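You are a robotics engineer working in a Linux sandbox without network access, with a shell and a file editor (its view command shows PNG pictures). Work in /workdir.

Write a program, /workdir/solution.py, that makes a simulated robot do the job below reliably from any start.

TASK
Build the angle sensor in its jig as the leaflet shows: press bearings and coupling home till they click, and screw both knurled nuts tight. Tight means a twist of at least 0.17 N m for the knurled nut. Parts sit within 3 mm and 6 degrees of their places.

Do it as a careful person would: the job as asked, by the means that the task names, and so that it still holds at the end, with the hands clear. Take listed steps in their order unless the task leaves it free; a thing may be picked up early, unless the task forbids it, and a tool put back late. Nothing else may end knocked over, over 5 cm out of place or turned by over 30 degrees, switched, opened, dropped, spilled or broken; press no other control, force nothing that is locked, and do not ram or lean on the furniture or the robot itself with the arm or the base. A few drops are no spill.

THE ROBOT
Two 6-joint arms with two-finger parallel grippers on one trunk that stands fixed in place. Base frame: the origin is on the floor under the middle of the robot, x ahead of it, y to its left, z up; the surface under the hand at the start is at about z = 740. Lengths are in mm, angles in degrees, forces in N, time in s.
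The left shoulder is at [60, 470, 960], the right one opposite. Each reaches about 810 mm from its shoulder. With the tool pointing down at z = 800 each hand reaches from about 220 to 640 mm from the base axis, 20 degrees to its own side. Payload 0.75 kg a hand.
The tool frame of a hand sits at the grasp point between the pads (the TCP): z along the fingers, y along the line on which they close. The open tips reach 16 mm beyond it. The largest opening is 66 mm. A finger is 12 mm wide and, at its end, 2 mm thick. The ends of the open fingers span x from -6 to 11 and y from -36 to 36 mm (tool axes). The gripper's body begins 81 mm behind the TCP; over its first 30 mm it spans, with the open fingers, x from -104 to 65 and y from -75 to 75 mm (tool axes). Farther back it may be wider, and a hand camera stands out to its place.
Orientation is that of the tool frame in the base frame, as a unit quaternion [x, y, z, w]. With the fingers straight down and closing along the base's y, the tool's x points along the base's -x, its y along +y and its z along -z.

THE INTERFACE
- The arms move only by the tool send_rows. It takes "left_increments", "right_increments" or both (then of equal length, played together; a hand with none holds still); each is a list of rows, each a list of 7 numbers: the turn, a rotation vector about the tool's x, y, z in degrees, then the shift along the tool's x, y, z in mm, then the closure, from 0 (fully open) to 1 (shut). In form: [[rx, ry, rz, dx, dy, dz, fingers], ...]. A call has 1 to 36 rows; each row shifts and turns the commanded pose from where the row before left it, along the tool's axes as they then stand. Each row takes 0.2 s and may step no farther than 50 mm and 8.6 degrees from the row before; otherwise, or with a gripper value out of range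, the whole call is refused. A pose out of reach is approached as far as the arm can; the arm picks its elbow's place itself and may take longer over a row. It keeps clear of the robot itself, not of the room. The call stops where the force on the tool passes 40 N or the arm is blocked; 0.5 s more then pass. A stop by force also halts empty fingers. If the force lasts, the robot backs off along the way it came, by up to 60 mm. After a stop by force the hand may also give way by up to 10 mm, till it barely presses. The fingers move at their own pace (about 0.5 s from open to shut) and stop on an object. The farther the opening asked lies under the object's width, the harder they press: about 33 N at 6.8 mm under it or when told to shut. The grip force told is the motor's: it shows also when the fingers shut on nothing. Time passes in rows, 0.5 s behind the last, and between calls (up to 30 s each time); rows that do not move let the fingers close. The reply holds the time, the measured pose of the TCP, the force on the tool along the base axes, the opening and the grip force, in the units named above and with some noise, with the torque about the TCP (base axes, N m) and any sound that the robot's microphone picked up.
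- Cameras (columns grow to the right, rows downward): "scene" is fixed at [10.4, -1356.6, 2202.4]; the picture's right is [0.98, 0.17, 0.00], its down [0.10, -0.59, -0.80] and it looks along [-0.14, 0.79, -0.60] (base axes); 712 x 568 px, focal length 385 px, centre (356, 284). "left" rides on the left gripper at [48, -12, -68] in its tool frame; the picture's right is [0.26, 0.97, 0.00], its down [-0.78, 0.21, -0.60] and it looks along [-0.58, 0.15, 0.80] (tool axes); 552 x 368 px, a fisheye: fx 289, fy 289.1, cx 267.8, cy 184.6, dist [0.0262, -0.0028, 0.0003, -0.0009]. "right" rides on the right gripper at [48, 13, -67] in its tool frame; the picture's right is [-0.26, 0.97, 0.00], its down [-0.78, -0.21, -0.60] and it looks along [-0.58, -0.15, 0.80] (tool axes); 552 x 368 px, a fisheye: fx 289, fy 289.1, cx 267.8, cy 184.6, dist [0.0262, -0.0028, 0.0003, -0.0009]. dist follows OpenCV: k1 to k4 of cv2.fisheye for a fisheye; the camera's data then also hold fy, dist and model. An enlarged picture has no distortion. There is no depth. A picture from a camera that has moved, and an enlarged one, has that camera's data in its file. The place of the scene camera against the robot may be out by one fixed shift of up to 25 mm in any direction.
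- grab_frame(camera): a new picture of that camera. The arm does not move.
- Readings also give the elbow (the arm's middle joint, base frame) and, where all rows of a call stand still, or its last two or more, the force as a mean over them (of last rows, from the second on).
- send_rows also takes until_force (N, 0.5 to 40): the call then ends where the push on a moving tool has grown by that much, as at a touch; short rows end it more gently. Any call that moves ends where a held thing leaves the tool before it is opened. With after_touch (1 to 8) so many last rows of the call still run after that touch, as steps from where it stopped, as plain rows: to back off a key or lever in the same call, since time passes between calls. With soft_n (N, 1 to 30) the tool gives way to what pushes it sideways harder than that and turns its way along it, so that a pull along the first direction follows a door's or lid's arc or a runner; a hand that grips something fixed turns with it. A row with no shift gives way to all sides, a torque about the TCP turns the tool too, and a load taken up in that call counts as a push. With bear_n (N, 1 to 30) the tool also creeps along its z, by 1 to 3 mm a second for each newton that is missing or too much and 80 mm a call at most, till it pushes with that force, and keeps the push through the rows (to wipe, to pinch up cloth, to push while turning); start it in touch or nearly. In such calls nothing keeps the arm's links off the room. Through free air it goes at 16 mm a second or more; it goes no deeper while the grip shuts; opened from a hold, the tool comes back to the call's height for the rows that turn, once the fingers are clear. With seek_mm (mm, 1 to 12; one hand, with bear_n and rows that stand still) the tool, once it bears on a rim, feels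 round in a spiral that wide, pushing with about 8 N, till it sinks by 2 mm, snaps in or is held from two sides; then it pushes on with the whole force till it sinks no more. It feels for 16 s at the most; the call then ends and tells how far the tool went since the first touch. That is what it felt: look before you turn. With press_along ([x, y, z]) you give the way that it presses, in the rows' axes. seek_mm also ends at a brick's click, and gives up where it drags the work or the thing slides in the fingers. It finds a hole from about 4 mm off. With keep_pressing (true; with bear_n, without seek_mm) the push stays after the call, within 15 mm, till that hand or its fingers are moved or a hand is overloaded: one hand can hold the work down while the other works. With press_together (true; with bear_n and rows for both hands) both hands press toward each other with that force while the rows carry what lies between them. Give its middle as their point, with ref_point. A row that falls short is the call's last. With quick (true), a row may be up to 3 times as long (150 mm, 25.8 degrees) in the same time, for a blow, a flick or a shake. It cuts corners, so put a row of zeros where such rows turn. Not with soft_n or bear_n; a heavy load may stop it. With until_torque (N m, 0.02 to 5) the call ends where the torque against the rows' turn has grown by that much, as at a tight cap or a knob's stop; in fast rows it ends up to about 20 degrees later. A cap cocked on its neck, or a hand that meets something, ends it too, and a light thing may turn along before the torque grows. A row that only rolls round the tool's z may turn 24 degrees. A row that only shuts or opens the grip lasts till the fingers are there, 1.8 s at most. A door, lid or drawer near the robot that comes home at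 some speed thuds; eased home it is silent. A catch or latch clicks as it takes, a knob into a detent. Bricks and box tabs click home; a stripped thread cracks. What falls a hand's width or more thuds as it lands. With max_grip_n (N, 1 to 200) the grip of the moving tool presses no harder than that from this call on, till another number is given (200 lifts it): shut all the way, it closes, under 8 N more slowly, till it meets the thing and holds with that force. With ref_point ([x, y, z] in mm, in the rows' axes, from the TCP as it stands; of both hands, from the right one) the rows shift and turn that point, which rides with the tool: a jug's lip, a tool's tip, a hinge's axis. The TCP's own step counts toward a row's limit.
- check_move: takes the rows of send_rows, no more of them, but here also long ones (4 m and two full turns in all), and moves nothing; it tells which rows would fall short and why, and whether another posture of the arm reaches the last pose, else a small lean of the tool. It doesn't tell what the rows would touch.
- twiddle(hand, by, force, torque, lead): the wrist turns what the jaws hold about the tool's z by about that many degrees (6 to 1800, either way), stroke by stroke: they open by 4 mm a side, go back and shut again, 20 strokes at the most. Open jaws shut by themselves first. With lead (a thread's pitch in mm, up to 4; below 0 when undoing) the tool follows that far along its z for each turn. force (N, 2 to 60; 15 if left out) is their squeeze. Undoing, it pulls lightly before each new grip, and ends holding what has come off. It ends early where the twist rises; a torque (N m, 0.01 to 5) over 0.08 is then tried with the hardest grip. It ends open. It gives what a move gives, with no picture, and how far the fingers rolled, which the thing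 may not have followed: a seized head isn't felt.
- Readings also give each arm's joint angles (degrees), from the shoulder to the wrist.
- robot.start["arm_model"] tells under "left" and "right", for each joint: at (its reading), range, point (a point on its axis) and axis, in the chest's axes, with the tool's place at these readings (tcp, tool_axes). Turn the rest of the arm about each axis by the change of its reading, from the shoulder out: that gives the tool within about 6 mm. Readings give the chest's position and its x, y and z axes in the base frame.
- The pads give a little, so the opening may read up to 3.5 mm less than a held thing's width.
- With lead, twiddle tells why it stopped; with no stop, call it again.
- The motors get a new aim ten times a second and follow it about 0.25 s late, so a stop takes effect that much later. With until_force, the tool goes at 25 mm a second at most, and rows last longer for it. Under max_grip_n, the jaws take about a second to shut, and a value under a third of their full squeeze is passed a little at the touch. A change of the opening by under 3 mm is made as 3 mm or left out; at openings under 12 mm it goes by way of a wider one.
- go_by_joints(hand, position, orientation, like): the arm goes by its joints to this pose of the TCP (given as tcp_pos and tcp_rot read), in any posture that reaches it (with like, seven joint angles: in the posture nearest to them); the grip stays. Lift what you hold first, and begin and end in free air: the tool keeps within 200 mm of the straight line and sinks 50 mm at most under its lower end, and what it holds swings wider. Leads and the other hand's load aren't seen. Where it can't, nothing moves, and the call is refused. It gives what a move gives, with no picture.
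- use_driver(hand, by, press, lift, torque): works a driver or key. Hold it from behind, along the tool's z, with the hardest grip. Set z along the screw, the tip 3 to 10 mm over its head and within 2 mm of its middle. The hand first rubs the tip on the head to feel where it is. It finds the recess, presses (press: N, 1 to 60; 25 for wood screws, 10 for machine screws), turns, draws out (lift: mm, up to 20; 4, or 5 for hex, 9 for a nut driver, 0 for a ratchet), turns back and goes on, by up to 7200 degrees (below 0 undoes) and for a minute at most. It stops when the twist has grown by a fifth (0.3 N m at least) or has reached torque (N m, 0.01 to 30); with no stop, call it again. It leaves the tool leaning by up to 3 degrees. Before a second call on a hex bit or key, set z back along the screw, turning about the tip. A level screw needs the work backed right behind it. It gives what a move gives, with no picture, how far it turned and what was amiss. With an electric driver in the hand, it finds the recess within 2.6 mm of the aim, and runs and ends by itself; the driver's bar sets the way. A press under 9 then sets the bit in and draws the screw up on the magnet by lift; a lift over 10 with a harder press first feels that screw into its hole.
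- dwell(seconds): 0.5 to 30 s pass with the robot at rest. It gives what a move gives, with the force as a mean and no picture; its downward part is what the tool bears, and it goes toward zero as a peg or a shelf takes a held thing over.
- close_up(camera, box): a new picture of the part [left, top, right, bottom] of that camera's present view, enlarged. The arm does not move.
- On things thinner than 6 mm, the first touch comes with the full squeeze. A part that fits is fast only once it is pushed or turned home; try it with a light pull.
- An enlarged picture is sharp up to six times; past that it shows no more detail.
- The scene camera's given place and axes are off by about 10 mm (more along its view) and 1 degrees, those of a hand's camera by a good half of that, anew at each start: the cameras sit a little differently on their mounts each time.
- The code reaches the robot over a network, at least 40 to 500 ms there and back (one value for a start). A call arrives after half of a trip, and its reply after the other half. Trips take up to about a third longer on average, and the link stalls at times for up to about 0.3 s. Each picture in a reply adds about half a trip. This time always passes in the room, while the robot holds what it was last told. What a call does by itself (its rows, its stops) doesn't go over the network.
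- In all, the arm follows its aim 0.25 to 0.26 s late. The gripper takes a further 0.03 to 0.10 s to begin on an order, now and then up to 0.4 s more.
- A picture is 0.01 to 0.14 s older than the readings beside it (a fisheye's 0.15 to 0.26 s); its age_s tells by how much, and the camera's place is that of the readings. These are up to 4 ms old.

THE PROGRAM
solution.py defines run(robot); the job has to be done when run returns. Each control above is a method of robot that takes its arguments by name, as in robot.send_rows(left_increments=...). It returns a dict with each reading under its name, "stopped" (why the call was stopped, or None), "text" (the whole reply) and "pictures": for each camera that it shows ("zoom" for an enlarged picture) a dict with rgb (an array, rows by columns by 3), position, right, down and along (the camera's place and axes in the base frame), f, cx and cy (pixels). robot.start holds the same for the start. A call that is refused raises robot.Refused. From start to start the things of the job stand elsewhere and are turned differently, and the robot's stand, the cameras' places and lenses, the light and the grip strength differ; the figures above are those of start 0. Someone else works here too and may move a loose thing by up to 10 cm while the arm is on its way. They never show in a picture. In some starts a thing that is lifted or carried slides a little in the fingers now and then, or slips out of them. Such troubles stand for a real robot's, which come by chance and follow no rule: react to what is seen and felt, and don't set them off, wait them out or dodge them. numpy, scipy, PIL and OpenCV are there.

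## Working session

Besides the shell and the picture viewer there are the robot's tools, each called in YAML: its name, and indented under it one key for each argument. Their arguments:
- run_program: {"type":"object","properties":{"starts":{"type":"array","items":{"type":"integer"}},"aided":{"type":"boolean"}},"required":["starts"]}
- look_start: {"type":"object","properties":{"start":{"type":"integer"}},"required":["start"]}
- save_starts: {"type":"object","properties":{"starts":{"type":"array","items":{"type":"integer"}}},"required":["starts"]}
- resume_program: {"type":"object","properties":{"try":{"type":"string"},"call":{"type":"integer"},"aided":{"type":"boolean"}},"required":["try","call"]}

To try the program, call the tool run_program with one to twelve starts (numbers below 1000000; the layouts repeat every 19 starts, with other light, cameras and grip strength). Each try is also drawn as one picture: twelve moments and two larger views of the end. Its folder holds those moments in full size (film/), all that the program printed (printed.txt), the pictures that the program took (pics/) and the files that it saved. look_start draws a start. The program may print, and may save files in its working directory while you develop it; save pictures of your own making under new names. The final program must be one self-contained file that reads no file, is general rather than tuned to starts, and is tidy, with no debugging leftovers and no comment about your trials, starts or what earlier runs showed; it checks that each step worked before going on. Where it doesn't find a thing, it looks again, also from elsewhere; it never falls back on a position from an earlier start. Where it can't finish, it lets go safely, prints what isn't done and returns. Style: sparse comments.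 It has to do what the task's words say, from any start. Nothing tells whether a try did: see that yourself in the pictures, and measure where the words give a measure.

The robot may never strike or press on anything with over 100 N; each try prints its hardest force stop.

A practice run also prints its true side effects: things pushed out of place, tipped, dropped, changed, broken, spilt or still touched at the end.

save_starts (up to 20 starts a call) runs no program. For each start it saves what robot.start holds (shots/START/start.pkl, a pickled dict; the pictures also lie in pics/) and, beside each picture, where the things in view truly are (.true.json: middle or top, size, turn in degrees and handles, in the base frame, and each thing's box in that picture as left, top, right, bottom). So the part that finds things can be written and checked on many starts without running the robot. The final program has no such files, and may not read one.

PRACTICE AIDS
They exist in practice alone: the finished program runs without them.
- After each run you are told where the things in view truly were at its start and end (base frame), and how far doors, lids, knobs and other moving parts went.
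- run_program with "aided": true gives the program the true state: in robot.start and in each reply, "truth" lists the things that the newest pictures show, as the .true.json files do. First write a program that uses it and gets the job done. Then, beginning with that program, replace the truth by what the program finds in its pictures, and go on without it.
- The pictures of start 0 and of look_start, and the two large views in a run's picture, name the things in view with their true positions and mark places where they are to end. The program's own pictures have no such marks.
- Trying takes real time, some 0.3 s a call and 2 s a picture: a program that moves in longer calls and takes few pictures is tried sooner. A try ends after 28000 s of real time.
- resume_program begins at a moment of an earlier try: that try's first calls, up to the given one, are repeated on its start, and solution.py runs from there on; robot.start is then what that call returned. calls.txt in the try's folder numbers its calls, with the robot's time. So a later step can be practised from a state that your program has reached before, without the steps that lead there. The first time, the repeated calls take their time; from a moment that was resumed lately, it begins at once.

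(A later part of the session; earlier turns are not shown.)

```bash
cd /workdir && ls && cat vis.py
```

```text
ba0.py
c1.pkl
c1.py
c2.pkl
c2.py
c3.py
c4.pkl
c4.py
c5.pkl
c5.py
c6.pkl
c6.py
c7.pkl
c7.py
c8.py
dbg.py
ex1.py
ex2.py
ex3.py
ex4.py
ex5.py
ex6.py
ex7.py
exlib.py
id1.py
id2.py
id3.py
id4.py
id5.pkl
id5.py
id6.py
id7.py
kin.py
lay.py
mont.py
parts.py
pics
runs
shots
solution.py
start0
t1.pkl
t1.py
vis.py
import copy

import cv2
import numpy as np
from scipy.spatial import ConvexHull
from scipy.spatial.transform import Rotation as Rot


def rot(v):
    return cv2.Rodrigues(np.asarray(v, float))[0]


def rotvec(R):
    return Rot.from_matrix(R).as_rotvec()


def pose(p=(0, 0, 0), R=None):
    T = np.eye(4)
    T[:3, 3] = p
    if R is not None:
        T[:3, :3] = R
    return T


def inv(T):
    return pose(-T[:3, :3].T @ T[:3, 3], T[:3, :3].T)


def apply(T, P):
    return np.asarray(P, float) @ T[:3, :3].T + T[:3, 3]


def yawed(p, yaw):
    return pose(p, rot([0, 0, np.radians(yaw)]))


def twist(x, centre):
    """Shift x[:3] (mm) and turn x[3:] (degrees) about a centre."""
    R = rot(np.radians(x[3:]))
    return pose(centre - R @ centre + x[:3], R)


def untwist(T, centre):
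    return np.r_[apply(T, centre) - centre, np.degrees(rotvec(T[:3, :3]))]


class View:
    """One picture and its lens."""

    def __init__(self, pic):
        self.rgb = pic['rgb']
        self.img = cv2.GaussianBlur(self.rgb.astype(np.float32), (0, 0), 0.7)
        self.h, self.w = self.rgb.shape[:2]
        self.f, self.c = pic['f'], np.array([pic['cx'], pic['cy']]) - 0.5
        self.dist = pic.get('dist') if pic.get('model') == 'fisheye' else None
        axes = np.array([pic['right'], pic['down'], pic['along']], float).T
        self.read = pose(pic['position'], Rot.from_matrix(axes).as_matrix())

    def halved(self):
        small = copy.copy(self)
        small.img = cv2.resize(self.img, (self.w // 2, self.h // 2), interpolation=cv2.INTER_AREA)
        small.h, small.w = small.img.shape[:2]
        small.f, small.c = self.f / 2, (self.c - 0.5) / 2
        return small

    def bend(self, a):
        k, b = self.dist, a * a
        return a * (1 + b * (k[0] + b * (k[1] + b * (k[2] + b * k[3]))))

    def project(self, P):
        if self.dist is None:
            return self.c + self.f * P[..., :2] / np.maximum(P[..., 2:], 1e-3)
        r = np.maximum(np.hypot(P[..., 0], P[..., 1]), 1e-9)
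        a = np.minimum(np.arctan2(r, P[..., 2]), 1.5)
        return self.c + (self.f * self.bend(a) / r)[..., None] * P[..., :2]

    def rays(self, uv):
        d = (np.asarray(uv, float) - self.c) / self.f
        r = np.maximum(np.linalg.norm(d, axis=-1), 1e-9)
        a = np.arctan(r) if self.dist is None else r.copy()
        if self.dist is not None:
            for _ in range(6):
                a += r - self.bend(a)
        return np.concatenate([d * (np.sin(a) / r)[..., None], np.cos(a)[..., None]], -1)

    def inside(self, uv, margin=2):
        return ((uv >= margin) & (uv <= np.array([self.w, self.h]) - 1 - margin)).all(-1)

    def sample(self, uv):
        uv = np.asarray(uv, np.float32)
        flat = uv.reshape(len(uv), -1, 2)
        out = cv2.remap(self.img, flat, None, cv2.INTER_LINEAR, borderMode=cv2.BORDER_REPLICATE)
        return out.reshape(uv.shape[:-1] + (3,))


class Shape:
    """A rigid thing made of upright turned bodies and boxes, with the edges that a camera sees on it."""

    def __init__(self):
        self.points, self.tangents, self.steps = [], [], []
        self.flanks, self.cones, self.hulls = [], [], []

    def circle(self, r, z, at=(0, 0)):
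        n = 24 if r < 7 else 48
        a = np.arange(n) * 2 * np.pi / n
        c, s = np.cos(a), np.sin(a)
        self.points.append(np.c_[at[0] + r * c, at[1] + r * s, np.full(n, z)])
        self.tangents.append(np.c_[-s, c, 0 * a])
        self.steps.append(np.full(n, 2 * np.pi * r / n))
        return self

    def line(self, a, b, n=None):
        a, b = np.array(a, float), np.array(b, float)
        size = np.linalg.norm(b - a)
        n = n or max(3, int(size / 3))
        self.points.append(a + (np.arange(n)[:, None] + 0.5) / n * (b - a))
        self.tangents.append(np.tile((b - a) / size, (n, 1)))
        self.steps.append(np.full(n, size / n))
        return self

    def turned(self, profile, at=(0, 0), rims=None):
        for (r0, z0), (r1, z1) in zip(profile, profile[1:]):
            if z1 > z0:
                self.cones.append((*at, r0, z0, r1, z1))
                if z1 - z0 > 2.5 and abs(r1 - r0) < 0.2 * (z1 - z0):
                    self.flanks.append((*at, r0, z0, r1, z1))
        for i, (r, z) in enumerate(profile):
            if rims is None or i in rims:
                self.circle(r, z, at)
        return self

    def box(self, low, high, edges=True):
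        (x0, y0, z0), (x1, y1, z1) = low, high
        self.hulls.append(np.c_[np.r_[np.eye(3), -np.eye(3)], np.r_[-np.array(high), low]])
        corners = [(x0, y0), (x1, y0), (x1, y1), (x0, y1)]
        for a, b in zip(corners, corners[1:] + corners[:1]) if edges else ():
            self.line((*a, z1), (*b, z1)).line((*a, z0), (*b, z0))
        return self

    def solid(self, corners):
        self.hulls.append(np.unique(ConvexHull(corners).equations.round(6), axis=0))
        return self

    def edges(self, eye):
        """Points, tangents and spacings of all edges, with the outlines seen from eye."""
        P, D, S = list(self.points), list(self.tangents), list(self.steps)
        for x, y, r0, z0, r1, z1 in self.flanks:
            n = max(3, int((z1 - z0) / 1.5 + 0.3))
            t = (np.arange(n)[:, None] + 0.5) / n
            far = max(np.hypot(eye[0] - x, eye[1] - y), r0 + 1e-3)
            for side in (-1, 1):
                a = np.arctan2(eye[1] - y, eye[0] - x) + side * np.arccos(r0 / far)
                low, high = (np.array([x + r * np.cos(a), y + r * np.sin(a), z]) for r, z in ((r0, z0), (r1, z1)))
                P.append(low + t * (high - low))
                D.append(np.tile((high - low) / np.linalg.norm(high - low), (n, 1)))
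                S.append(np.full(n, (z1 - z0) / n))
        return np.concatenate(P), np.concatenate(D), np.concatenate(S)

    def hides(self, eye, P, slack=-0.15):
        """Whether the shape, grown by slack, lies between eye and each point."""
        d = P - eye
        hit = np.zeros(len(P), bool)
        for H in self.hulls:
            k = d @ H[:, :3].T
            t = -(H[:, :3] @ eye + H[:, 3] - slack) / np.where(np.abs(k) < 1e-9, 1e-9, k)
            hit |= np.where(k < 0, t, 0).max(1).clip(0) < np.where(k >= 0, t, 1).min(1).clip(None, 1)
        if self.cones:
            x, y, r0, z0, r1, z1 = np.array(self.cones).T[:, :, None]
            dz = np.where(np.abs(d[:, 2]) < 1e-6, 1e-6, d[:, 2])
            ta, tb = (z0 - slack - eye[2]) / dz, (z1 + slack - eye[2]) / dz
            t0, t1 = np.minimum(ta, tb).clip(0), np.maximum(ta, tb).clip(None, 1)
            ex, ey, slope = eye[0] - x, eye[1] - y, (r1 - r0) / (z1 - z0)
            re, rd = r0 + slack + slope * (eye[2] - z0), slope * dz
            a = d[:, 0] ** 2 + d[:, 1] ** 2 - rd ** 2
            b = ex * d[:, 0] + ey * d[:, 1] - re * rd
            c = ex ** 2 + ey ** 2 - re ** 2
            mid = np.clip(-b / np.maximum(a, 1e-9), t0, np.maximum(t0, t1))
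            gap = np.min([a * t * t + 2 * b * t + c for t in (t0, t1, mid)], 0)
            hit |= ((t0 < t1) & (gap < 0)).any(0)
        return hit


def hidden(eye, P, things, slack):
    out = np.zeros(len(P), bool)
    for shape, T in things:
        B = inv(T)
        out |= shape.hides(apply(B, eye), apply(B, P), slack)
    return out


def seen_edges(view, things, blockers, spacing=3.0):
    """Visible edge points of things, in the camera's frame, with picture normals and weights."""
    eye, found = np.zeros(3), []
    for shape, T in things:
        P, D, S = shape.edges(inv(T)[:3, 3])
        found.append((apply(T, P), D @ T[:3, :3].T, S))
    P, D, S = map(np.concatenate, zip(*found))
    uv = view.project(P)
    index = np.flatnonzero(view.inside(uv, 4) & (P[:, 2] > 5))
    index = index[~hidden(eye, P[index], things, -0.15)]
    index = index[~hidden(eye, P[index], blockers, 0.8)]
    P, uv = P[index], uv[index]
    along = (view.project(P + 0.01 * D[index]) - uv) * 100
    size = np.maximum(np.linalg.norm(along, axis=1), 1e-9)
    normal = np.c_[along[:, 1], -along[:, 0]] / size[:, None]
    return P, uv, normal, np.minimum(1, size * S[index] / spacing), index


def edge_profiles(view, uv, normal, reach):
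    """Contrast across each edge point at whole-pixel offsets from -reach to reach."""
    across = np.arange(-reach - 1, reach + 2)[None, :, None, None] * normal[:, None, None]
    along = np.array([-1.5, 0, 1.5])[None, None, :, None] * (normal[:, ::-1] * [-1, 1])[:, None, None]
    patch = view.sample(uv[:, None, None] + across + along)
    line = patch.mean(2)
    step = np.linalg.norm(line[:, 2:] - line[:, :-2], axis=-1)
    skew = np.linalg.norm(patch[:, 1:-1, 2] - patch[:, 1:-1, 0], axis=-1) / 1.5
    return step, skew, line[:, 1:-1].mean(-1)


def edge_peaks(view, uv, normal, reach, count=4):
    """Offsets and strengths (0 to 1) of the clearest edges across each point."""
    g, skew, light = edge_profiles(view, uv, normal, reach + 1)
    a, b, c = g[:, :-2], g[:, 1:-1], g[:, 2:]
    clear = np.maximum(b - 1.5 * skew[:, 1:-1], 0) / (8 + 0.15 * light[:, 1:-1])
    strength = np.where((b > a) & (b >= c), clear ** 2 / (1 + clear ** 2), 0)
    offset = np.arange(-reach, reach + 1) + 0.5 * (a - c) / np.minimum(a - 2 * b + c, -1e-6)
    best = np.argsort(-strength, 1)[:, :count]
    return np.take_along_axis(offset, best, 1).clip(-99, 99), np.take_along_axis(strength, best, 1)


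def soft_match(shift, offset, strength, sigma):
    """Residual and weight of each edge point, shared among the edges near it."""
    r = offset - shift[:, None]
    w = strength * np.exp(-0.5 * (r / sigma) ** 2)
    total = w.sum(1)
    return (w * r).sum(1) / np.maximum(total, 1e-9), total / (total + 0.15)


def fit(views, things, T, spread, centre, blockers=(), reach=8, prior=None):
    """Refines T, the pose of things in the camera's frame, on the pictures' edges.

    spread is the doubt of the prior pose in mm and degrees along the things' axes, about centre.
    Returns the pose, the share of edges that were found, and the doubt that is left."""
    prior = T if prior is None else prior
    spread = np.asarray(spread, float)
    W = np.diag(spread ** -2.0) if spread.ndim == 1 else np.linalg.inv(spread)
    centre = np.asarray(centre, float)
    share, H = 0.0, W
    for span in [reach] + [r for r in (10, 5) if r < reach] + [3]:
        rows = []
        for view in views:
            P, uv, normal, weight, _ = seen_edges(view, [(s, T @ B) for s, B in things], blockers)
            if len(P):
                local = apply(inv(T), P)
                J = np.stack([((view.project(apply(T @ twist(x, centre), local)) - uv) * normal).sum(1) * 100
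                              for x in np.eye(6) / 100], 1)
                rows.append((J, weight, *edge_peaks(view, uv, normal, span)))
        if not rows:
            break
        J, weight, offset, strength = map(np.concatenate, zip(*rows))
        x, x0 = np.zeros(6), untwist(inv(T) @ prior, centre)
        for sigma in np.geomspace(span / 2, max(0.7, span / 5), 8):
            r, w = soft_match(J @ x, offset, strength, sigma)
            gain = w * weight / (6 * sigma ** 2)
            H = J.T @ (J * gain[:, None]) + W
            x += np.linalg.solve(H, J.T @ (gain * r) + W @ (x0 - x))
        T = T @ twist(x, centre)
        share = (w * weight).sum() / (weight.sum() + 10)
    return T, share, np.sqrt(np.diag(np.linalg.inv(H)))


def edge_maps(view):
    """How much each pixel looks like an edge, for eight directions."""
    gx, gy = (cv2.Sobel(view.img, -1, *d, scale=0.25) for d in ((1, 0), (0, 1)))
    floor = 8 + 0.15 * view.img.mean(2)
    maps = []
    for a in np.arange(8) * np.pi / 8:
        c, s = np.cos(a), np.sin(a)
        clear = np.linalg.norm(gx * c + gy * s, axis=2) - 1.5 * np.linalg.norm(gy * c - gx * s, axis=2)
        clear = (clear.clip(0) / floor).astype(np.float32) ** 2
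        m = cv2.GaussianBlur(cv2.dilate(clear / (1 + clear), np.ones((3, 3))), (0, 0), 1.2)
        maps.append(np.pad(m - cv2.blur(m, (25, 25)), 1))
    return np.array(maps)


def search(view, things, T, turns, shifts, blockers=(), keep=3, count=300):
    """The likeliest of the poses that these turns and shifts, in the camera's frame, make of T."""
    P, uv, normal, weight, _ = seen_edges(view, [(s, T @ B) for s, B in things], blockers)
    if len(P) < 10:
        return [T]
    pick = np.random.default_rng(0).choice(len(P), count, p=weight / weight.sum())
    P, normal, maps = P[pick], normal[pick], edge_maps(view)
    way = np.round(np.arctan2(normal[:, 1], normal[:, 0]) / np.pi * 8).astype(int) % 8
    score = []
    for i in range(0, len(turns), 1000):
        moved = P @ turns[i:i + 1000].transpose(0, 2, 1) + shifts[i:i + 1000, None]
        at = np.rint(view.project(moved)).astype(int) + 1
        score.append(maps[way, at[..., 1].clip(0, view.h + 1), at[..., 0].clip(0, view.w + 1)].sum(1))
    best, seen = [], []
    for i in np.argsort(-np.concatenate(score))[:300]:
        at = view.project(P @ turns[i].T + shifts[i])
        if all(np.linalg.norm(at - other, axis=1).mean() > 6 for other in seen):
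            seen.append(at)
            best.append(pose(shifts[i], turns[i]) @ T)
        if len(best) == keep:
            break
    return best


def lattice(*axes):
    return np.stack(np.meshgrid(*axes, indexing='ij'), -1).reshape(-1, len(axes))


def swing(view, things, T, blockers=(), reach=40, keep=3):
    """The likeliest poses that a turn of the camera by up to reach pixels would give."""
    grid = np.arange(-reach, reach + 1, 2.0) / view.f
    turns = Rot.from_rotvec(lattice(grid, grid, [0])).as_matrix()
    return search(view, things, T, turns, np.zeros((len(turns), 3)), blockers, keep)
```

```bash
cd /workdir && cat parts.py t1.py kin.py exlib.py
```

```text
# Heights are measured from a fixture's working face: the top of a tray or of the stator plate.
TRAY_Z, PLATE_Z = 746.0, 760.0
POLES = [(36 * np.cos(a), 36 * np.sin(a)) for a in np.radians(np.arange(0, 360, 60))]
STUDS = [(0.0, 64.0), (0.0, -64.0)]


def finger_shape(side):
    flip = np.array([1, side, 1])
    a, b = np.array([8.49, 0.11, 16]), np.array([-1.4, 0, 15.76])
    inner, outer, back = np.array([[17.32, 4.89, -30], [17.58, 22.1, -30], [-17.63, 4.45, -30]])
    apex, thick = np.array([2.2, 1.87, -1.7]), np.array([0, 1.51, 0])
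    s = Shape()
    for p, q, n in ((a, b, 14), (a, inner, 50), (a + thick, a + thick + 0.8 * (outer - a - thick), 40),
                    (b, back, 50), (apex, (-7.78, 4.59, -30), 25), (apex, (7.8, 4.68, -30), 25)):
        s.line(p * flip, q * flip, n)
    s.solid(np.array([a, b, a + thick, b + thick, inner, outer, back, back + [0, 17, 0]]) * flip)
    root = ((17.5, -36), (25, -41), (29.5, -47.6), (27, -54), (20, -58), (-27, -55), (-28, -47), (-21, -30), (16, -30))
    return s.solid(np.array([(x, y, z) for x, z in root for y in (6.5, 25)]) * flip)


FINGERS = {side: finger_shape(side) for side in (-1, 1)}


def fingers(gap):
    return [(shape, pose((0, side * gap / 2, 0))) for side, shape in FINGERS.items()]


def slab(a, b, low, chamfer):
    s = Shape().box((-a, -b, low), (a, b, -chamfer))
    s.box((chamfer - a, chamfer - b, -chamfer), (a - chamfer, b - chamfer, 0), edges=False)
    corners = [((a - chamfer) * i, (b - chamfer) * j, 0) for i, j in ((1, 1), (1, -1), (-1, -1), (-1, 1))]
    for p, q in zip(corners, corners[1:] + corners[:1]):
        s.line(p, q, 50)
    return s


def jig_shape():
    s = slab(56, 78, -12, 1.5).box((-76.55, -98.5, -20), (76.55, 98.5, -12))
    for at in POLES:
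        s.turned([(4.86, 0), (4.86, 27.7), (3.45, 30)], at)
    for at in STUDS:
        s.turned([(2.8, 0), (2.8, 57.8), (2, 59.3)], at, rims=(0, 2))
    s.turned([(18.95, 0), (18.95, 4)]).circle(16.14, 4)
    for i, j in lattice((-1, 1), (-1, 1)):
        for (xa, xb), (ya, yb) in (((57.75, 64.3), (56.2, 79.8)), ((34.3, 64.3), (79.8, 86.4))):
            x, y = sorted((i * xa, i * xb)), sorted((j * ya, j * yb))
            s.box((x[0], y[0], -12), (x[1], y[1], -3.8))
    return s


def bridge_shape():
    s = Shape().box((-19.8, -78, 0), (19.8, 78, 8)).turned([(19, 8), (19, 12)]).circle(16.1, 12).circle(6.5, 8)
    for at in STUDS:
        s.circle(3.75, 8, at)
    return s


SHAPES = {
    'coil': Shape().turned([(12.95, 0), (12.95, 4), (12.5, 4), (12.5, 22), (12.95, 22), (12.95, 26)],
                           rims=(0, 1, 4, 5)).circle(5.33, 26),
    'bearing': Shape().turned([(15, 0.65), (15, 8.35), (14.3, 9)]).circle(11.87, 9).circle(7.85, 9).circle(5.04, 9),
    'nut': Shape().turned([(6, 0), (6, 4), (12.6, 4), (12.6, 14)], rims=(0, 2, 3)).circle(3.2, 14),
    'collar': Shape().turned([(9, 0), (9, 10)]).circle(6.05, 10),
    'pillar': Shape().turned([(8, 0), (8, 42)]).circle(4.5, 42).circle(3.4, 40.8),
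    'coupling': Shape().turned([(12, 0), (12, 19), (11, 20), (5, 20), (5, 25), (4, 26)]),
    'rotor': Shape().turned([(4.85, 0), (4.85, 10), (20.55, 10), (20.55, 28), (19.55, 29), (4.85, 29), (4.85, 68.5),
                             (3.8, 70)], rims=(2, 3, 4, 5, 6, 7)),
    'bridge': bridge_shape(),
    'jig': jig_shape(),
    'coil tray': slab(105, 110, -6, 1),
    'kit tray': slab(115, 120, -6, 1).turned([(13, 0), (13, 10)], (5, 70), rims=(0,)),
}
TRAYS = {
    'coil tray': [('coil', (x, y, 0)) for x in (-58, 4) for y in (-68, 0, 68)]
    + [('bearing', (68, y, 0)) for y in (-40, 40)],
    'kit tray': [('nut', (-65, -88, 0)), ('nut', (-65, -32, 0)), ('collar', (-65, 20, 0)), ('coupling', (-65, 78, 0)),
                 ('pillar', (5, -85, 0)), ('pillar', (5, -30, 0)), ('rotor', (5, 70, 3)), ('bridge', (75, 0, 0))],
}
from dbg import *
from c3 import pics
from kin import Kin,joints,tcp
import lay,time
exec(open('parts.py').read())
def findmount(v):
    th=fingers(v.gap); T=inv(v.mount)
    sh=lattice(np.arange(-14,14.1,.8),np.arange(-14,14.1,.8),np.arange(-21,22,3))
    R=[fit([v],th,t,[8,8,8,.7,.7,.7],v.mount[:3,3],reach=10,prior=T) for t in search(v,th,T,np.tile(np.eye(3),(len(sh),1,1)),sh,count=150)]
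    return max(R,key=lambda r:r[1])
def scan(v,th,C,mid,block,span=(170,130)):
    T=C@pose(mid); g=lattice(np.arange(-span[0],span[0]+1,7),np.arange(-span[1],span[1]+1,7),np.arange(-180,180,5))
    R=Rot.from_euler('z',g[:,2:],degrees=True).as_matrix(); turns=T[:3,:3]@R@T[:3,:3].T
    shifts=apply(T,np.c_[g[:,:2],0*g[:,0]])-turns@T[:3,3]
    c=search(v.halved(),th,T,turns,shifts,keep=8,count=200)
    R=[fit([v],th,t,[10,10,10,3,3,5],np.zeros(3),block,reach=10) for t in c]
    return sorted(R,key=lambda r:-r[1])
out={}
for s in range(19):
    L=pickle.load(open(f'runs/0{"09" if s<10 else "10"}_start{s}/log.pkl','rb')); V=pics(L); out[s]=[]
    for h,name,iv,ij,sg in (('left','coil tray',0,2,1),('right','kit tray',1,7,-1)):
        v=V[iv]; t=time.time(); F,sh,sd=findmount(v); block=[(a,F@B) for a,B in fingers(v.gap)]; K=Kin(L[0][2],h)
        for nm,v,mid,th in ((name,V[iv],(540,280*sg,746),[(SHAPES[name],np.eye(4))]+[(SHAPES[k],pose(p)) for k,p in TRAYS[name]]),('jig',V[ij],(540,0,760),[(SHAPES['jig'],np.eye(4))])):
            R=scan(v,th,F@inv(v.tcp),mid,block,(170,130) if nm!='jig' else (60,60)); T,share,sd=R[0]
            if nm=='jig':
                if (v.tcp@inv(F)@T)[0,0]<0: T=T@yawed((0,0,0),180)
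                T,share,sd=fit(V[ij:ij+2],th,T,[10,10,10,3,3,5],np.zeros(3),block,reach=5)
            W=v.tcp@inv(F)@T
            print(s,nm,'%.2f %.2f %.2f'%(sh,share,R[1][1]),W[:3,3].round(1),np.degrees(rotvec(W[:3,:3])).round(1),end='')
            if nm=='jig':
                true=pose((540,0,760))@inv(T)@F; q,_=K.ik(v.tcp,joints(v.r,h)); qt,_=K.ik(true,q); print(' dq',np.degrees(qt-q).round(1),untwist(true@inv(v.tcp),v.tcp[:3,3]).round(1),'%.0fs'%(time.time()-t))
            else: print()
            out[s].append((h,nm,v.tcp,joints(v.r,h),F,T))
pickle.dump(out,open('t1.pkl','wb'))
import numpy as np
from scipy.spatial.transform import Rotation as Rot
def rot(v): return Rot.from_rotvec(v).as_matrix()
def pose(p,R):
    T=np.eye(4);T[:3,:3]=R;T[:3,3]=p;return T
class Kin:
    def __init__(s,start,h):
        m=start['arm_model'][h]; k=[0,1,3,4,5,6]
        s.at=np.radians(m['at'])[k]; s.pt=np.array(m['point'])[k]+[0,0,960]; s.ax=np.array(m['axis'])[k]
        s.ax/=np.linalg.norm(s.ax,axis=1)[:,None]
        s.rng=np.radians(m['range'])[k]
        s.T0=pose(np.array(m['tcp'])+[0,0,960],Rot.from_matrix(np.array(m['tool_axes']).T).as_matrix())
    def fk(s,q,full=False):
        T=np.eye(4);P=[];A=[]
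        for p,a,d in zip(s.pt,s.ax,q-s.at):
            P.append(T[:3,:3]@p+T[:3,3]);A.append(T[:3,:3]@a)
            R=rot(a*d);T=T@pose(p-R@p,R)
        T=T@s.T0
        if not full: return T
        P=np.array(P);A=np.array(A)
        return T,np.vstack([np.cross(A,T[:3,3]-P).T,A.T]),P,A
    def ik(s,T,q):
        q=np.array(q,float)
        for i in range(60):
            F,J,_,_=s.fk(q,True)
            e=np.r_[T[:3,3]-F[:3,3],200*Rot.from_matrix(T[:3,:3]@F[:3,:3].T).as_rotvec()]
            if np.abs(e).max()<1e-3: break
            J=J*np.array([1,1,1,200,200,200])[:,None]
            d=np.linalg.solve(J.T@J+np.eye(6),J.T@e); q+=d*min(1,.4/np.abs(d).max())
        return q,np.abs(e).max()
def joints(r,h): return np.radians(r[h+'_joint angles'])[[0,1,3,4,5,6]]
def tcp(r,h): return pose(r[h+'_tcp_pos'],Rot.from_quat(r[h+'_tcp_rot']).as_matrix())
def tool(p,az,tilt):
    # az: heading of the fingers, tilt from straight down
    return pose(p,Rot.from_euler('z',az,degrees=True).as_matrix()@np.diag([-1.,1,-1])@Rot.from_euler('y',-tilt,degrees=True).as_matrix())
import numpy as np, pickle, time
from scipy.spatial.transform import Rotation as Rot
np.set_printoptions(precision=2,suppress=True,linewidth=160)
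DOWN=np.diag([-1.,1,-1])
def down(yaw=0,pitch=0,roll=0):
    return Rot.from_euler('z',yaw,degrees=True).as_matrix()@DOWN@Rot.from_euler('yx',[pitch,roll],degrees=True).as_matrix()
class Ex:
    def __init__(s,robot):
        s.r=robot; s.log=[]; s.last=robot.start
        s.cmd={h:(np.array(robot.start[h+'_tcp_pos']),Rot.from_quat(robot.start[h+'_tcp_rot']).as_matrix()) for h in('left','right')}
        s.g={'left':0,'right':0}
        s.log.append(('start',{},{k:v for k,v in robot.start.items()},dict(s.cmd)))
    def call(s,name,**kw):
        t=time.time()
        r=getattr(s.r,name)(**kw)
        if 'left_tcp_pos' in r: s.last=r
        r['real']=time.time()-t
        s.log.append((name,kw,r,dict(s.cmd)))
        return r
    def meas(s,h):
        return np.array(s.last[h+'_tcp_pos']),Rot.from_quat(s.last[h+'_tcp_rot']).as_matrix()
    def rows(s,h,p,R,g=None,step=25,astep=6,hold=2):
        p0,R0=s.cmd[h]; p=np.array(p,float)
        if g is not None: s.g[h]=g
        rv=Rot.from_matrix(R0.T@R).as_rotvec(degrees=True)
        n=max(1,int(np.ceil(max(np.linalg.norm(p-p0)/step,np.linalg.norm(rv)/astep))))
        out=[];Rc=R0
        for i in range(n):
            out.append([*(rv/n),*(Rc.T@(p-p0)/n),s.g[h]]); Rc=Rc@Rot.from_rotvec(rv/n,degrees=True).as_matrix()
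        out+=[[0,0,0,0,0,0,s.g[h]]]*hold
        s.cmd[h]=(p,R)
        return [[float(x) for x in r] for r in out]
    def go(s,h,p,R=None,g=None,step=25,astep=6,hold=2,**kw):
        if R is None: R=s.cmd[h][1]
        rows=s.rows(h,p,R,g,step,astep,hold)
        for i in range(0,len(rows),36):
            r=s.call('send_rows',**{h+'_increments':rows[i:i+36]},**kw)
        s.show(h); return r
    def show(s,h):
        pm,Rm=s.meas(h); p,R=s.cmd[h]; r=s.last
        print(h,'t',r['clock'],'cmd',p,'err',pm-p,'rot',Rot.from_matrix(Rm@R.T).as_rotvec(degrees=True),'F',r[h+'_contact_force'],'w',r[h+'_grip_width'],r[h+'_gripper_force'],r['stopped'],'real %.1f'%r.get('real',0))
    def grab(s,h): return s.call('grab_frame',camera=h)
    def zoom(s,h,box): return s.call('close_up',camera=h,box=box)
    def save(s): pickle.dump(s.log,open('log.pkl','wb'))
```

```bash
cd /workdir && cat dbg.py c3.py mont.py lay.py id7.py ex7.py; cat shots/0/pics/*scene*.true.json | head -80; ls shots/0 shots/0/pics runs/009_start0 runs/009_start0/pics
```

```text
from vis import *
import json,pickle,glob
np.set_printoptions(precision=2,suppress=True,linewidth=170)
def load(f):
    d=json.load(open(f.replace('.png','.json'))); d['rgb']=cv2.imread(f)[...,::-1].copy(); v=View(d); v.name=f; return v
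def overlay(view,things,blockers=(),scale=2,color=(255,0,255),img=None,gamma=1):
    if img is None:
        img=cv2.resize(view.rgb,None,fx=scale,fy=scale,interpolation=cv2.INTER_CUBIC)
        if gamma!=1: img=(255*(img/255.)**gamma).astype(np.uint8)
    if not things: return img
    P,uv,n,w,_=seen_edges(view,things,blockers)
    for p in (uv+.5)*scale-.5: cv2.circle(img,tuple(np.rint(p*16).astype(int)),12,color,-1,cv2.LINE_AA,4)
    return img
def save(ims,cols=2,name='pics/a.png'):
    h=max(i.shape[0] for i in ims);w=max(i.shape[1] for i in ims)
    rows=(len(ims)+cols-1)//cols
    W=np.zeros((h*rows,w*cols,3),np.uint8)
    for k,i in enumerate(ims): W[k//cols*h:k//cols*h+i.shape[0],k%cols*w:k%cols*w+i.shape[1]]=i
    cv2.imwrite(name,W[...,::-1])
def calib(make,p0,groups,Ts,blockers=None,spans=(6,4,3,3),centre=np.zeros(3),sp=None,posesp=None,per=None,T00=None):
    """make(p)->things; groups: list of lists of views; Ts: pose of things in camera frame"""
    keys=list(p0); p=np.array([p0[k] for k in keys],float); n=len(p); m=len(groups); Ts=list(Ts); pin=p.copy(); T0=list(Ts)
    mk=lambda p:make(dict(zip(keys,p)))
    if T00 is not None: T0=T00
    for span in spans:
        th0=mk(p); ths0=[mk(p+.001*e) for e in np.eye(n)]; rows=[]
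        for gi,(g,T) in enumerate(zip(groups,Ts)):
            def pts(th): return np.concatenate([apply(T@B,s.edges(inv(T@B)[:3,3])[0]) for s,B in th])
            for v in g:
                th=per(th0,v) if per else th0; ths=[per(t,v) for t in ths0] if per else ths0
                PP=[pts(t) for t in ths]; N=len(pts(th))
                P,uv,nm,w,idx=seen_edges(v,[(s,T@B) for s,B in th],getattr(v,'block',()))
                if not len(P): continue
                J=np.zeros((len(P),n+6*m)); loc=apply(inv(T),P)
                for k in range(n):
                    if len(PP[k])==N: J[:,k]=((v.project(PP[k][idx])-uv)*nm).sum(1)*1000
                for k,x in enumerate(np.eye(6)/100): J[:,n+6*gi+k]=((v.project(apply(T@twist(x,centre),loc))-uv)*nm).sum(1)*100
                rows.append((J,w,*edge_peaks(v,uv,nm,span)))
        J,wt,off,st=map(np.concatenate,zip(*rows)); x=np.zeros(n+6*m)
        W=np.diag(np.r_[[1/(sp or {}).get(k,3)**2 for k in keys],np.tile(1/np.array(posesp if posesp is not None else [30.]*6)**2,m)])
        x0=np.r_[pin-p,np.concatenate([untwist(inv(T)@t0,centre) for T,t0 in zip(Ts,T0)])]
        for sg in np.geomspace(span/2,max(.7,span/5),10):
            r,w=soft_match(J@x,off,st,sg); gain=w*wt/(6*sg**2)
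            H=J.T@(J*gain[:,None])+W; x+=np.linalg.solve(H,J.T@(gain*r)+W@(x0-x))
        p=p+x[:n]; Ts=[T@twist(x[n+6*i:n+6*i+6],centre) for i,T in enumerate(Ts)]
    sd=np.sqrt(np.diag(np.linalg.inv(H)))
    print(' '.join(f'{k}={v:.2f}({s:.2f})' for k,v,s in zip(keys,p,sd)),'share %.2f rms %.2f'%((w*wt).sum()/wt.sum(),np.sqrt((w*wt*r*r).sum()/(w*wt).sum())))
    return dict(zip(keys,p)),Ts
from dbg import *
from kin import tcp
from scipy.optimize import least_squares
L=pickle.load(open('runs/005_start0/log.pkl','rb'))
def pics(L):
    out=[];last=None
    for n,kw,r,c in L:
        if 'left_tcp_pos' in r: last=r
        if n in('grab_frame','close_up'):
            h=kw['camera']; v=View(list(r['pictures'].values())[0]); v.hand=h; v.r=last; v.gap=last[h+'_grip_width']; v.tcp=tcp(last,h); v.mount=inv(v.tcp)@v.read; out.append(v)
    return out
if __name__=='__main__':
  V=pics(L)
  obs=[(1,{-1:[(165,240),(164,300),(102,340),(0,252),(0,313),(0,550)],1:[(583,344),(556,390),(611,448),(828,482),(828,545),(606,620)]}),
     (5,{-1:[(302,273),(296,330),(265,375),(0,349),(120,505),(188,620)],1:[(467,316),(448,365),(481,420),(828,550),(740,620),(467,620)]}),
     (9,{-1:[(186,917-620),(206,957-620),(162,995-620),(0,1015-620),(0,1062-620),(168,620)],1:[(522,831-620),(526,880-620),(561,905-620),(828,843-620),(700,905-620),(700,620)]}),
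     (13,{-1:[(1108-828,893-620),(1124-828,937-620),(1094-828,970-620),(0,1040-620),(945-828,1040-620),(1104-828,620)]})]
  def res(x):
    P=x[:9].reshape(3,3); E=x[9:18].reshape(3,3); out=[]
    for i,o in obs:
        v=V[i]; M=twist(x[18:24] if v.hand=='left' else x[24:30],v.mount[:3,3])@v.mount
        for s,uv in o.items():
            uv=(np.array(uv)+.5)/1.5-.5
            f=lambda P:apply(inv(M),(P+[0,v.gap/2,0])*[1,s,1])
            out.append((v.project(f(P))-uv[:3]).ravel())
            for k,a in enumerate((P[0]+[0,2,0],P[0],P[1])):
                q=v.project(f(np.array([a,E[k]]))); d=q[1]-q[0]; d/=np.linalg.norm(d); e=uv[3+k]-q[0]; out.append([.3*(d[0]*e[1]-d[1]*e[0])])
    out+=[(E[:,2]+30)*10,x[18:]/np.tile([4,4,4,.5,.5,.5],2),[(P[0,2]-16)*3,(P[0,0]+P[1,0])*3]]
    return np.concatenate(out)
  r=least_squares(res,np.r_[6,0,16,-6,0,16,0,0,0,24,14,-30,24,0,-30,-14,0,-30,np.zeros(12)],loss='soft_l1')
  print(r.x.reshape(-1,3)); print(r.fun); print(V[1].mount,V[9].mount)
import sys,glob
from PIL import Image,ImageDraw
def mont(fs,out,cols=3,w=552,h=None):
    ims=[Image.open(f).convert('RGB') if isinstance(f,str) else Image.fromarray(f) for f in fs]
    ims=[i.resize((w,int(i.height*w/i.width)),Image.LANCZOS) if i.width!=w else i for i in ims]
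    if h: ims=[i.resize((int(i.width*h/i.height),h),Image.LANCZOS) if i.height>h else i for i in ims]
    rows=[ims[i:i+cols] for i in range(0,len(ims),cols)]
    W=Image.new('RGB',(w*cols,sum(max(i.height for i in r) for r in rows))); y=0;k=0
    for r in rows:
        for j,i in enumerate(r):
            W.paste(i,(j*w,y))
            ImageDraw.Draw(W).text((j*w+3,y+3),fs[k].split('/')[-1] if isinstance(fs[k],str) else str(k),fill=(255,0,255)); k+=1
        y+=max(i.height for i in r)
    W.save(out)
if __name__=='__main__':
    mont(sys.argv[3:],'pics/a.png',int(sys.argv[1]),int(sys.argv[2]))
import json,pickle,numpy as np
def things(s):
    T={}
    for c in ['scene','left','right']:
        for x in json.load(open(f'shots/{s}/pics/000_{c}.true.json'))['things']:
            T[(x['name'],tuple(x['centre']))]=x
    return list(T.values())
if __name__=='__main__':
  for side in (1,-1):
    for s in range(19):
        T=[x for x in things(s) if x['centre'][1]*side>50]
        ref=[x for x in T if x['name']==('sensor rotor' if side<0 else 'red coil')]
        if not ref: continue
        yaw=np.radians(ref[0]['yaw']+90); R=np.array([[np.cos(yaw),-np.sin(yaw)],[np.sin(yaw),np.cos(yaw)]])
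        if side>0: c=np.mean([x['centre'][:2] for x in T if 'coil' in x['name'] and 'holder' not in x['name']],0)
        else: c=np.array(ref[0]['centre'][:2])
        L=sorted([(x['name'][:3]+x['name'].split()[1][:1],*np.round(R.T@(np.array(x['centre'][:2])-c)).astype(int).tolist()) for x in T],key=lambda a:(a[0],a[2]))
        print(s,c.round(),ref[0]['yaw'],set(x['yaw']-ref[0]['yaw'] for x in T),' '.join(f'{a}({b},{c})' for a,b,c in L))
from kin import *
import pickle
from scipy.optimize import least_squares
np.set_printoptions(precision=3,suppress=True,linewidth=200)
D=[]
for s in (0,1,2):
    L=pickle.load(open(f'runs/008_start{s}/log.pkl','rb'))
    K={h:Kin(L[0][2],h) for h in('left','right')}; prev={}
    for n,kw,r,c in L[1:]:
        h=kw.get('hand') or ('left' if 'left_increments' in kw else 'right')
        q=joints(r,h); qm,e=K[h].ik(tcp(r,h),q)
        if n=='send_rows':
            qc,e2=K[h].ik(pose(*c[h]),q)
            T,J,P,A=K[h].fk(qm,True); rad=lambda p:np.hypot(*(p[:2]-P[1,:2]))/1000
            if np.abs(qm-prev[h]).max()<.15: D.append((np.degrees(qc),np.degrees(qm),np.degrees(prev[h]),J*np.pi/180,[rad(P[2]),rad(P[4]),rad(T[:3,3])],s,h=='left',not any(kw[h+'_increments'][-1][:6])))
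        prev[h]=qm
qc,qm,qp,J,r,S,H,hold=map(np.array,zip(*D))
g2=(r[:,0]+r[:,1]+r[:,2]*.5); g3=(r[:,1]-r[:,0])+.5*(r[:,2]-r[:,0]); print(g2.min(),g2.max(),g3.min(),g3.max())
def pred(x):
    hi=np.tile(x[:6],(len(qc),1)); lo=np.tile(x[6:12],(len(qc),1))
    hi[:,1]+=x[12]*g2; lo[:,1]+=x[13]*g2; hi[:,2]+=x[14]*g3; lo[:,2]+=x[15]*g3
    hi[:,4]+=x[16]*(r[:,2]-r[:,1]); lo[:,4]+=x[16]*(r[:,2]-r[:,1])
    return np.clip(qp,qc-hi,qc-lo)
def res(x): return np.einsum('nij,nj->ni',J,qm-pred(x))*[1,1,.5,150,150,150]
x=np.r_[.15,0,.1,.1,.1,.1,-.15,0,-.7,-.1,-.1,-.1,-.3,-2,0,0,0]
o=least_squares(lambda x:res(x).ravel(),x,loss='soft_l1'); print(o.x)
e=res(o.x)/[1,1,.5,np.pi/180,np.pi/180,np.pi/180]; e[:,3:]/=150
print(e.std(0),e[hold].std(0),e[~hold].std(0),(qm-pred(o.x)).std(0))
for s in range(3):
  for h in(0,1): m=(S==s)&(H==h); print(s,h,e[m].mean(0),e[m].std(0))
def run(robot):
    import sys
    sys.stdout=open('out.txt','w')
    e=Ex(robot)
    def go(h,p,az,t,**k):
        T=tool(p,az,t); return e.go(h,p,T[:3,:3],step=45,astep=8,hold=3,**k)
    try:
      for h,s in (('left',1),('right',-1)):
        go(h,[440,280*s,1020],-10*s,0); e.grab(h)
      for h,s in (('left',1),('right',-1)):
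        go(h,[430,110*s,950],-44*s,15); e.grab(h); e.zoom(h,[130,0,410,220])
        go(h,[430,130*s,930],-25*s,55); e.grab(h)
        if h=='left':
            for b in ([60,20,290,200],[240,20,470,200]): e.zoom(h,b)
        go(h,[440,280*s,1020],-10*s,0)
    finally:
        e.save(); sys.stdout.flush()
{"time_s": 0.0, "things": [{"name": "red coil", "centre": [402.0, 259.0, 759.0], "size": [26.0, 26.0, 26.0], "yaw": -60.0, "tilt": 0, "foot_top_z": [746.0, 772.0]}, {"name": "yellow coil", "centre": [421.0, 349.0, 759.0], "size": [26.0, 26.0, 26.0], "yaw": -60.0, "tilt": 0, "foot_top_z": [746.0, 772.0], "box": [482, 313, 488, 320]}, {"name": "blue coil", "centre": [368.0, 318.0, 759.0], "size": [26.0, 26.0, 26.0], "yaw": -60.0, "tilt": 0, "foot_top_z": [746.0, 772.0]}, {"name": "red coil", "centre": [490.0, 232.0, 759.0], "size": [26.0, 26.0, 26.0], "yaw": -60.0, "tilt": 0, "foot_top_z": [746.0, 772.0]}, {"name": "yellow coil", "centre": [437.0, 201.0, 759.0], "size": [26.0, 26.0, 26.0], "yaw": -60.0, "tilt": 0, "foot_top_z": [746.0, 772.0]}, {"name": "blue coil", "centre": [456.0, 291.0, 759.0], "size": [26.0, 26.0, 26.0], "yaw": -60.0, "tilt": 0, "foot_top_z": [746.0, 772.0]}, {"name": "sensor rotor", "centre": [543.0, -230.0, 784.0], "size": [41.0, 41.0, 70.0], "yaw": -68.0, "tilt": 0, "foot_top_z": [749.0, 819.0], "box": [519, 399, 530, 412]}, {"name": "brass collar", "centre": [497.0, -303.0, 751.0], "size": [18.0, 18.0, 10.0], "yaw": -68.0, "tilt": 0, "foot_top_z": [746.0, 756.0]}, {"name": "bearing bridge", "centre": [635.0, -268.0, 752.0], "size": [156.0, 40.0, 12.0], "yaw": -68.0, "tilt": 0, "foot_top_z": [746.0, 758.0], "box": [532, 404, 562, 439]}, {"name": "white pillar", "centre": [581.0, -323.0, 767.0], "size": [16.0, 16.0, 42.0], "yaw": -68.0, "tilt": 0,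 "foot_top_z": [746.0, 788.0], "box": [533, 423, 540, 432]}, {"name": "white pillar", "centre": [602.0, -373.0, 767.0], "size": [16.0, 16.0, 42.0], "yaw": -68.0, "tilt": 0, "foot_top_z": [746.0, 788.0], "box": [541, 435, 548, 444]}, {"name": "knurled nut", "centre": [517.0, -351.0, 753.0], "size": [25.0, 25.0, 14.0], "yaw": -68.0, "tilt": 0, "foot_top_z": [746.0, 760.0], "box": [517, 429, 524, 436]}, {"name": "ball bearing", "centre": [531.0, 289.0, 750.0], "size": [30.0, 30.0, 9.0], "yaw": -60.0, "tilt": 0, "foot_top_z": [746.0, 755.0]}, {"name": "knurled nut", "centre": [539.0, -403.0, 753.0], "size": [25.0, 25.0, 14.0], "yaw": -68.0, "tilt": 0, "foot_top_z": [746.0, 760.0], "box": [525, 442, 532, 449]}, {"name": "shaft coupling", "centre": [475.0, -249.0, 759.0], "size": [24.0, 24.0, 26.0], "yaw": -68.0, "tilt": 0, "foot_top_z": [746.0, 772.0], "box": [504, 406, 511, 414]}, {"name": "rotor parts holder", "centre": [565.0, -297.0, 748.0], "size": [240.0, 230.0, 16.0], "yaw": -68.0, "tilt": 0, "foot_top_z": [740.0, 756.0], "box": [492, 397, 572, 457]}]}runs/009_start0:
calls.txt
film
film.png
log.pkl
out.txt
pics
printed.txt
solution.py

runs/009_start0/pics:
000_left.json
000_left.png
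000_right.json
000_right.png
000_scene.json
000_scene.png
002_left.json
002_left.png
004_right.json
004_right.png
007_left.json
007_left.png
008_zoom.json
008_zoom.png
010_left.json
010_left.png
011_zoom.json
011_zoom.png
012_zoom.json
012_zoom.png
016_right.json
016_right.png
017_zoom.json
017_zoom.png
019_right.json
019_right.png

shots/0:
pics
start.pkl

shots/0/pics:
000_left.json
000_left.png
000_left.true.json
000_right.json
000_right.png
000_right.true.json
000_scene.json
000_scene.png
000_scene.true.json
```

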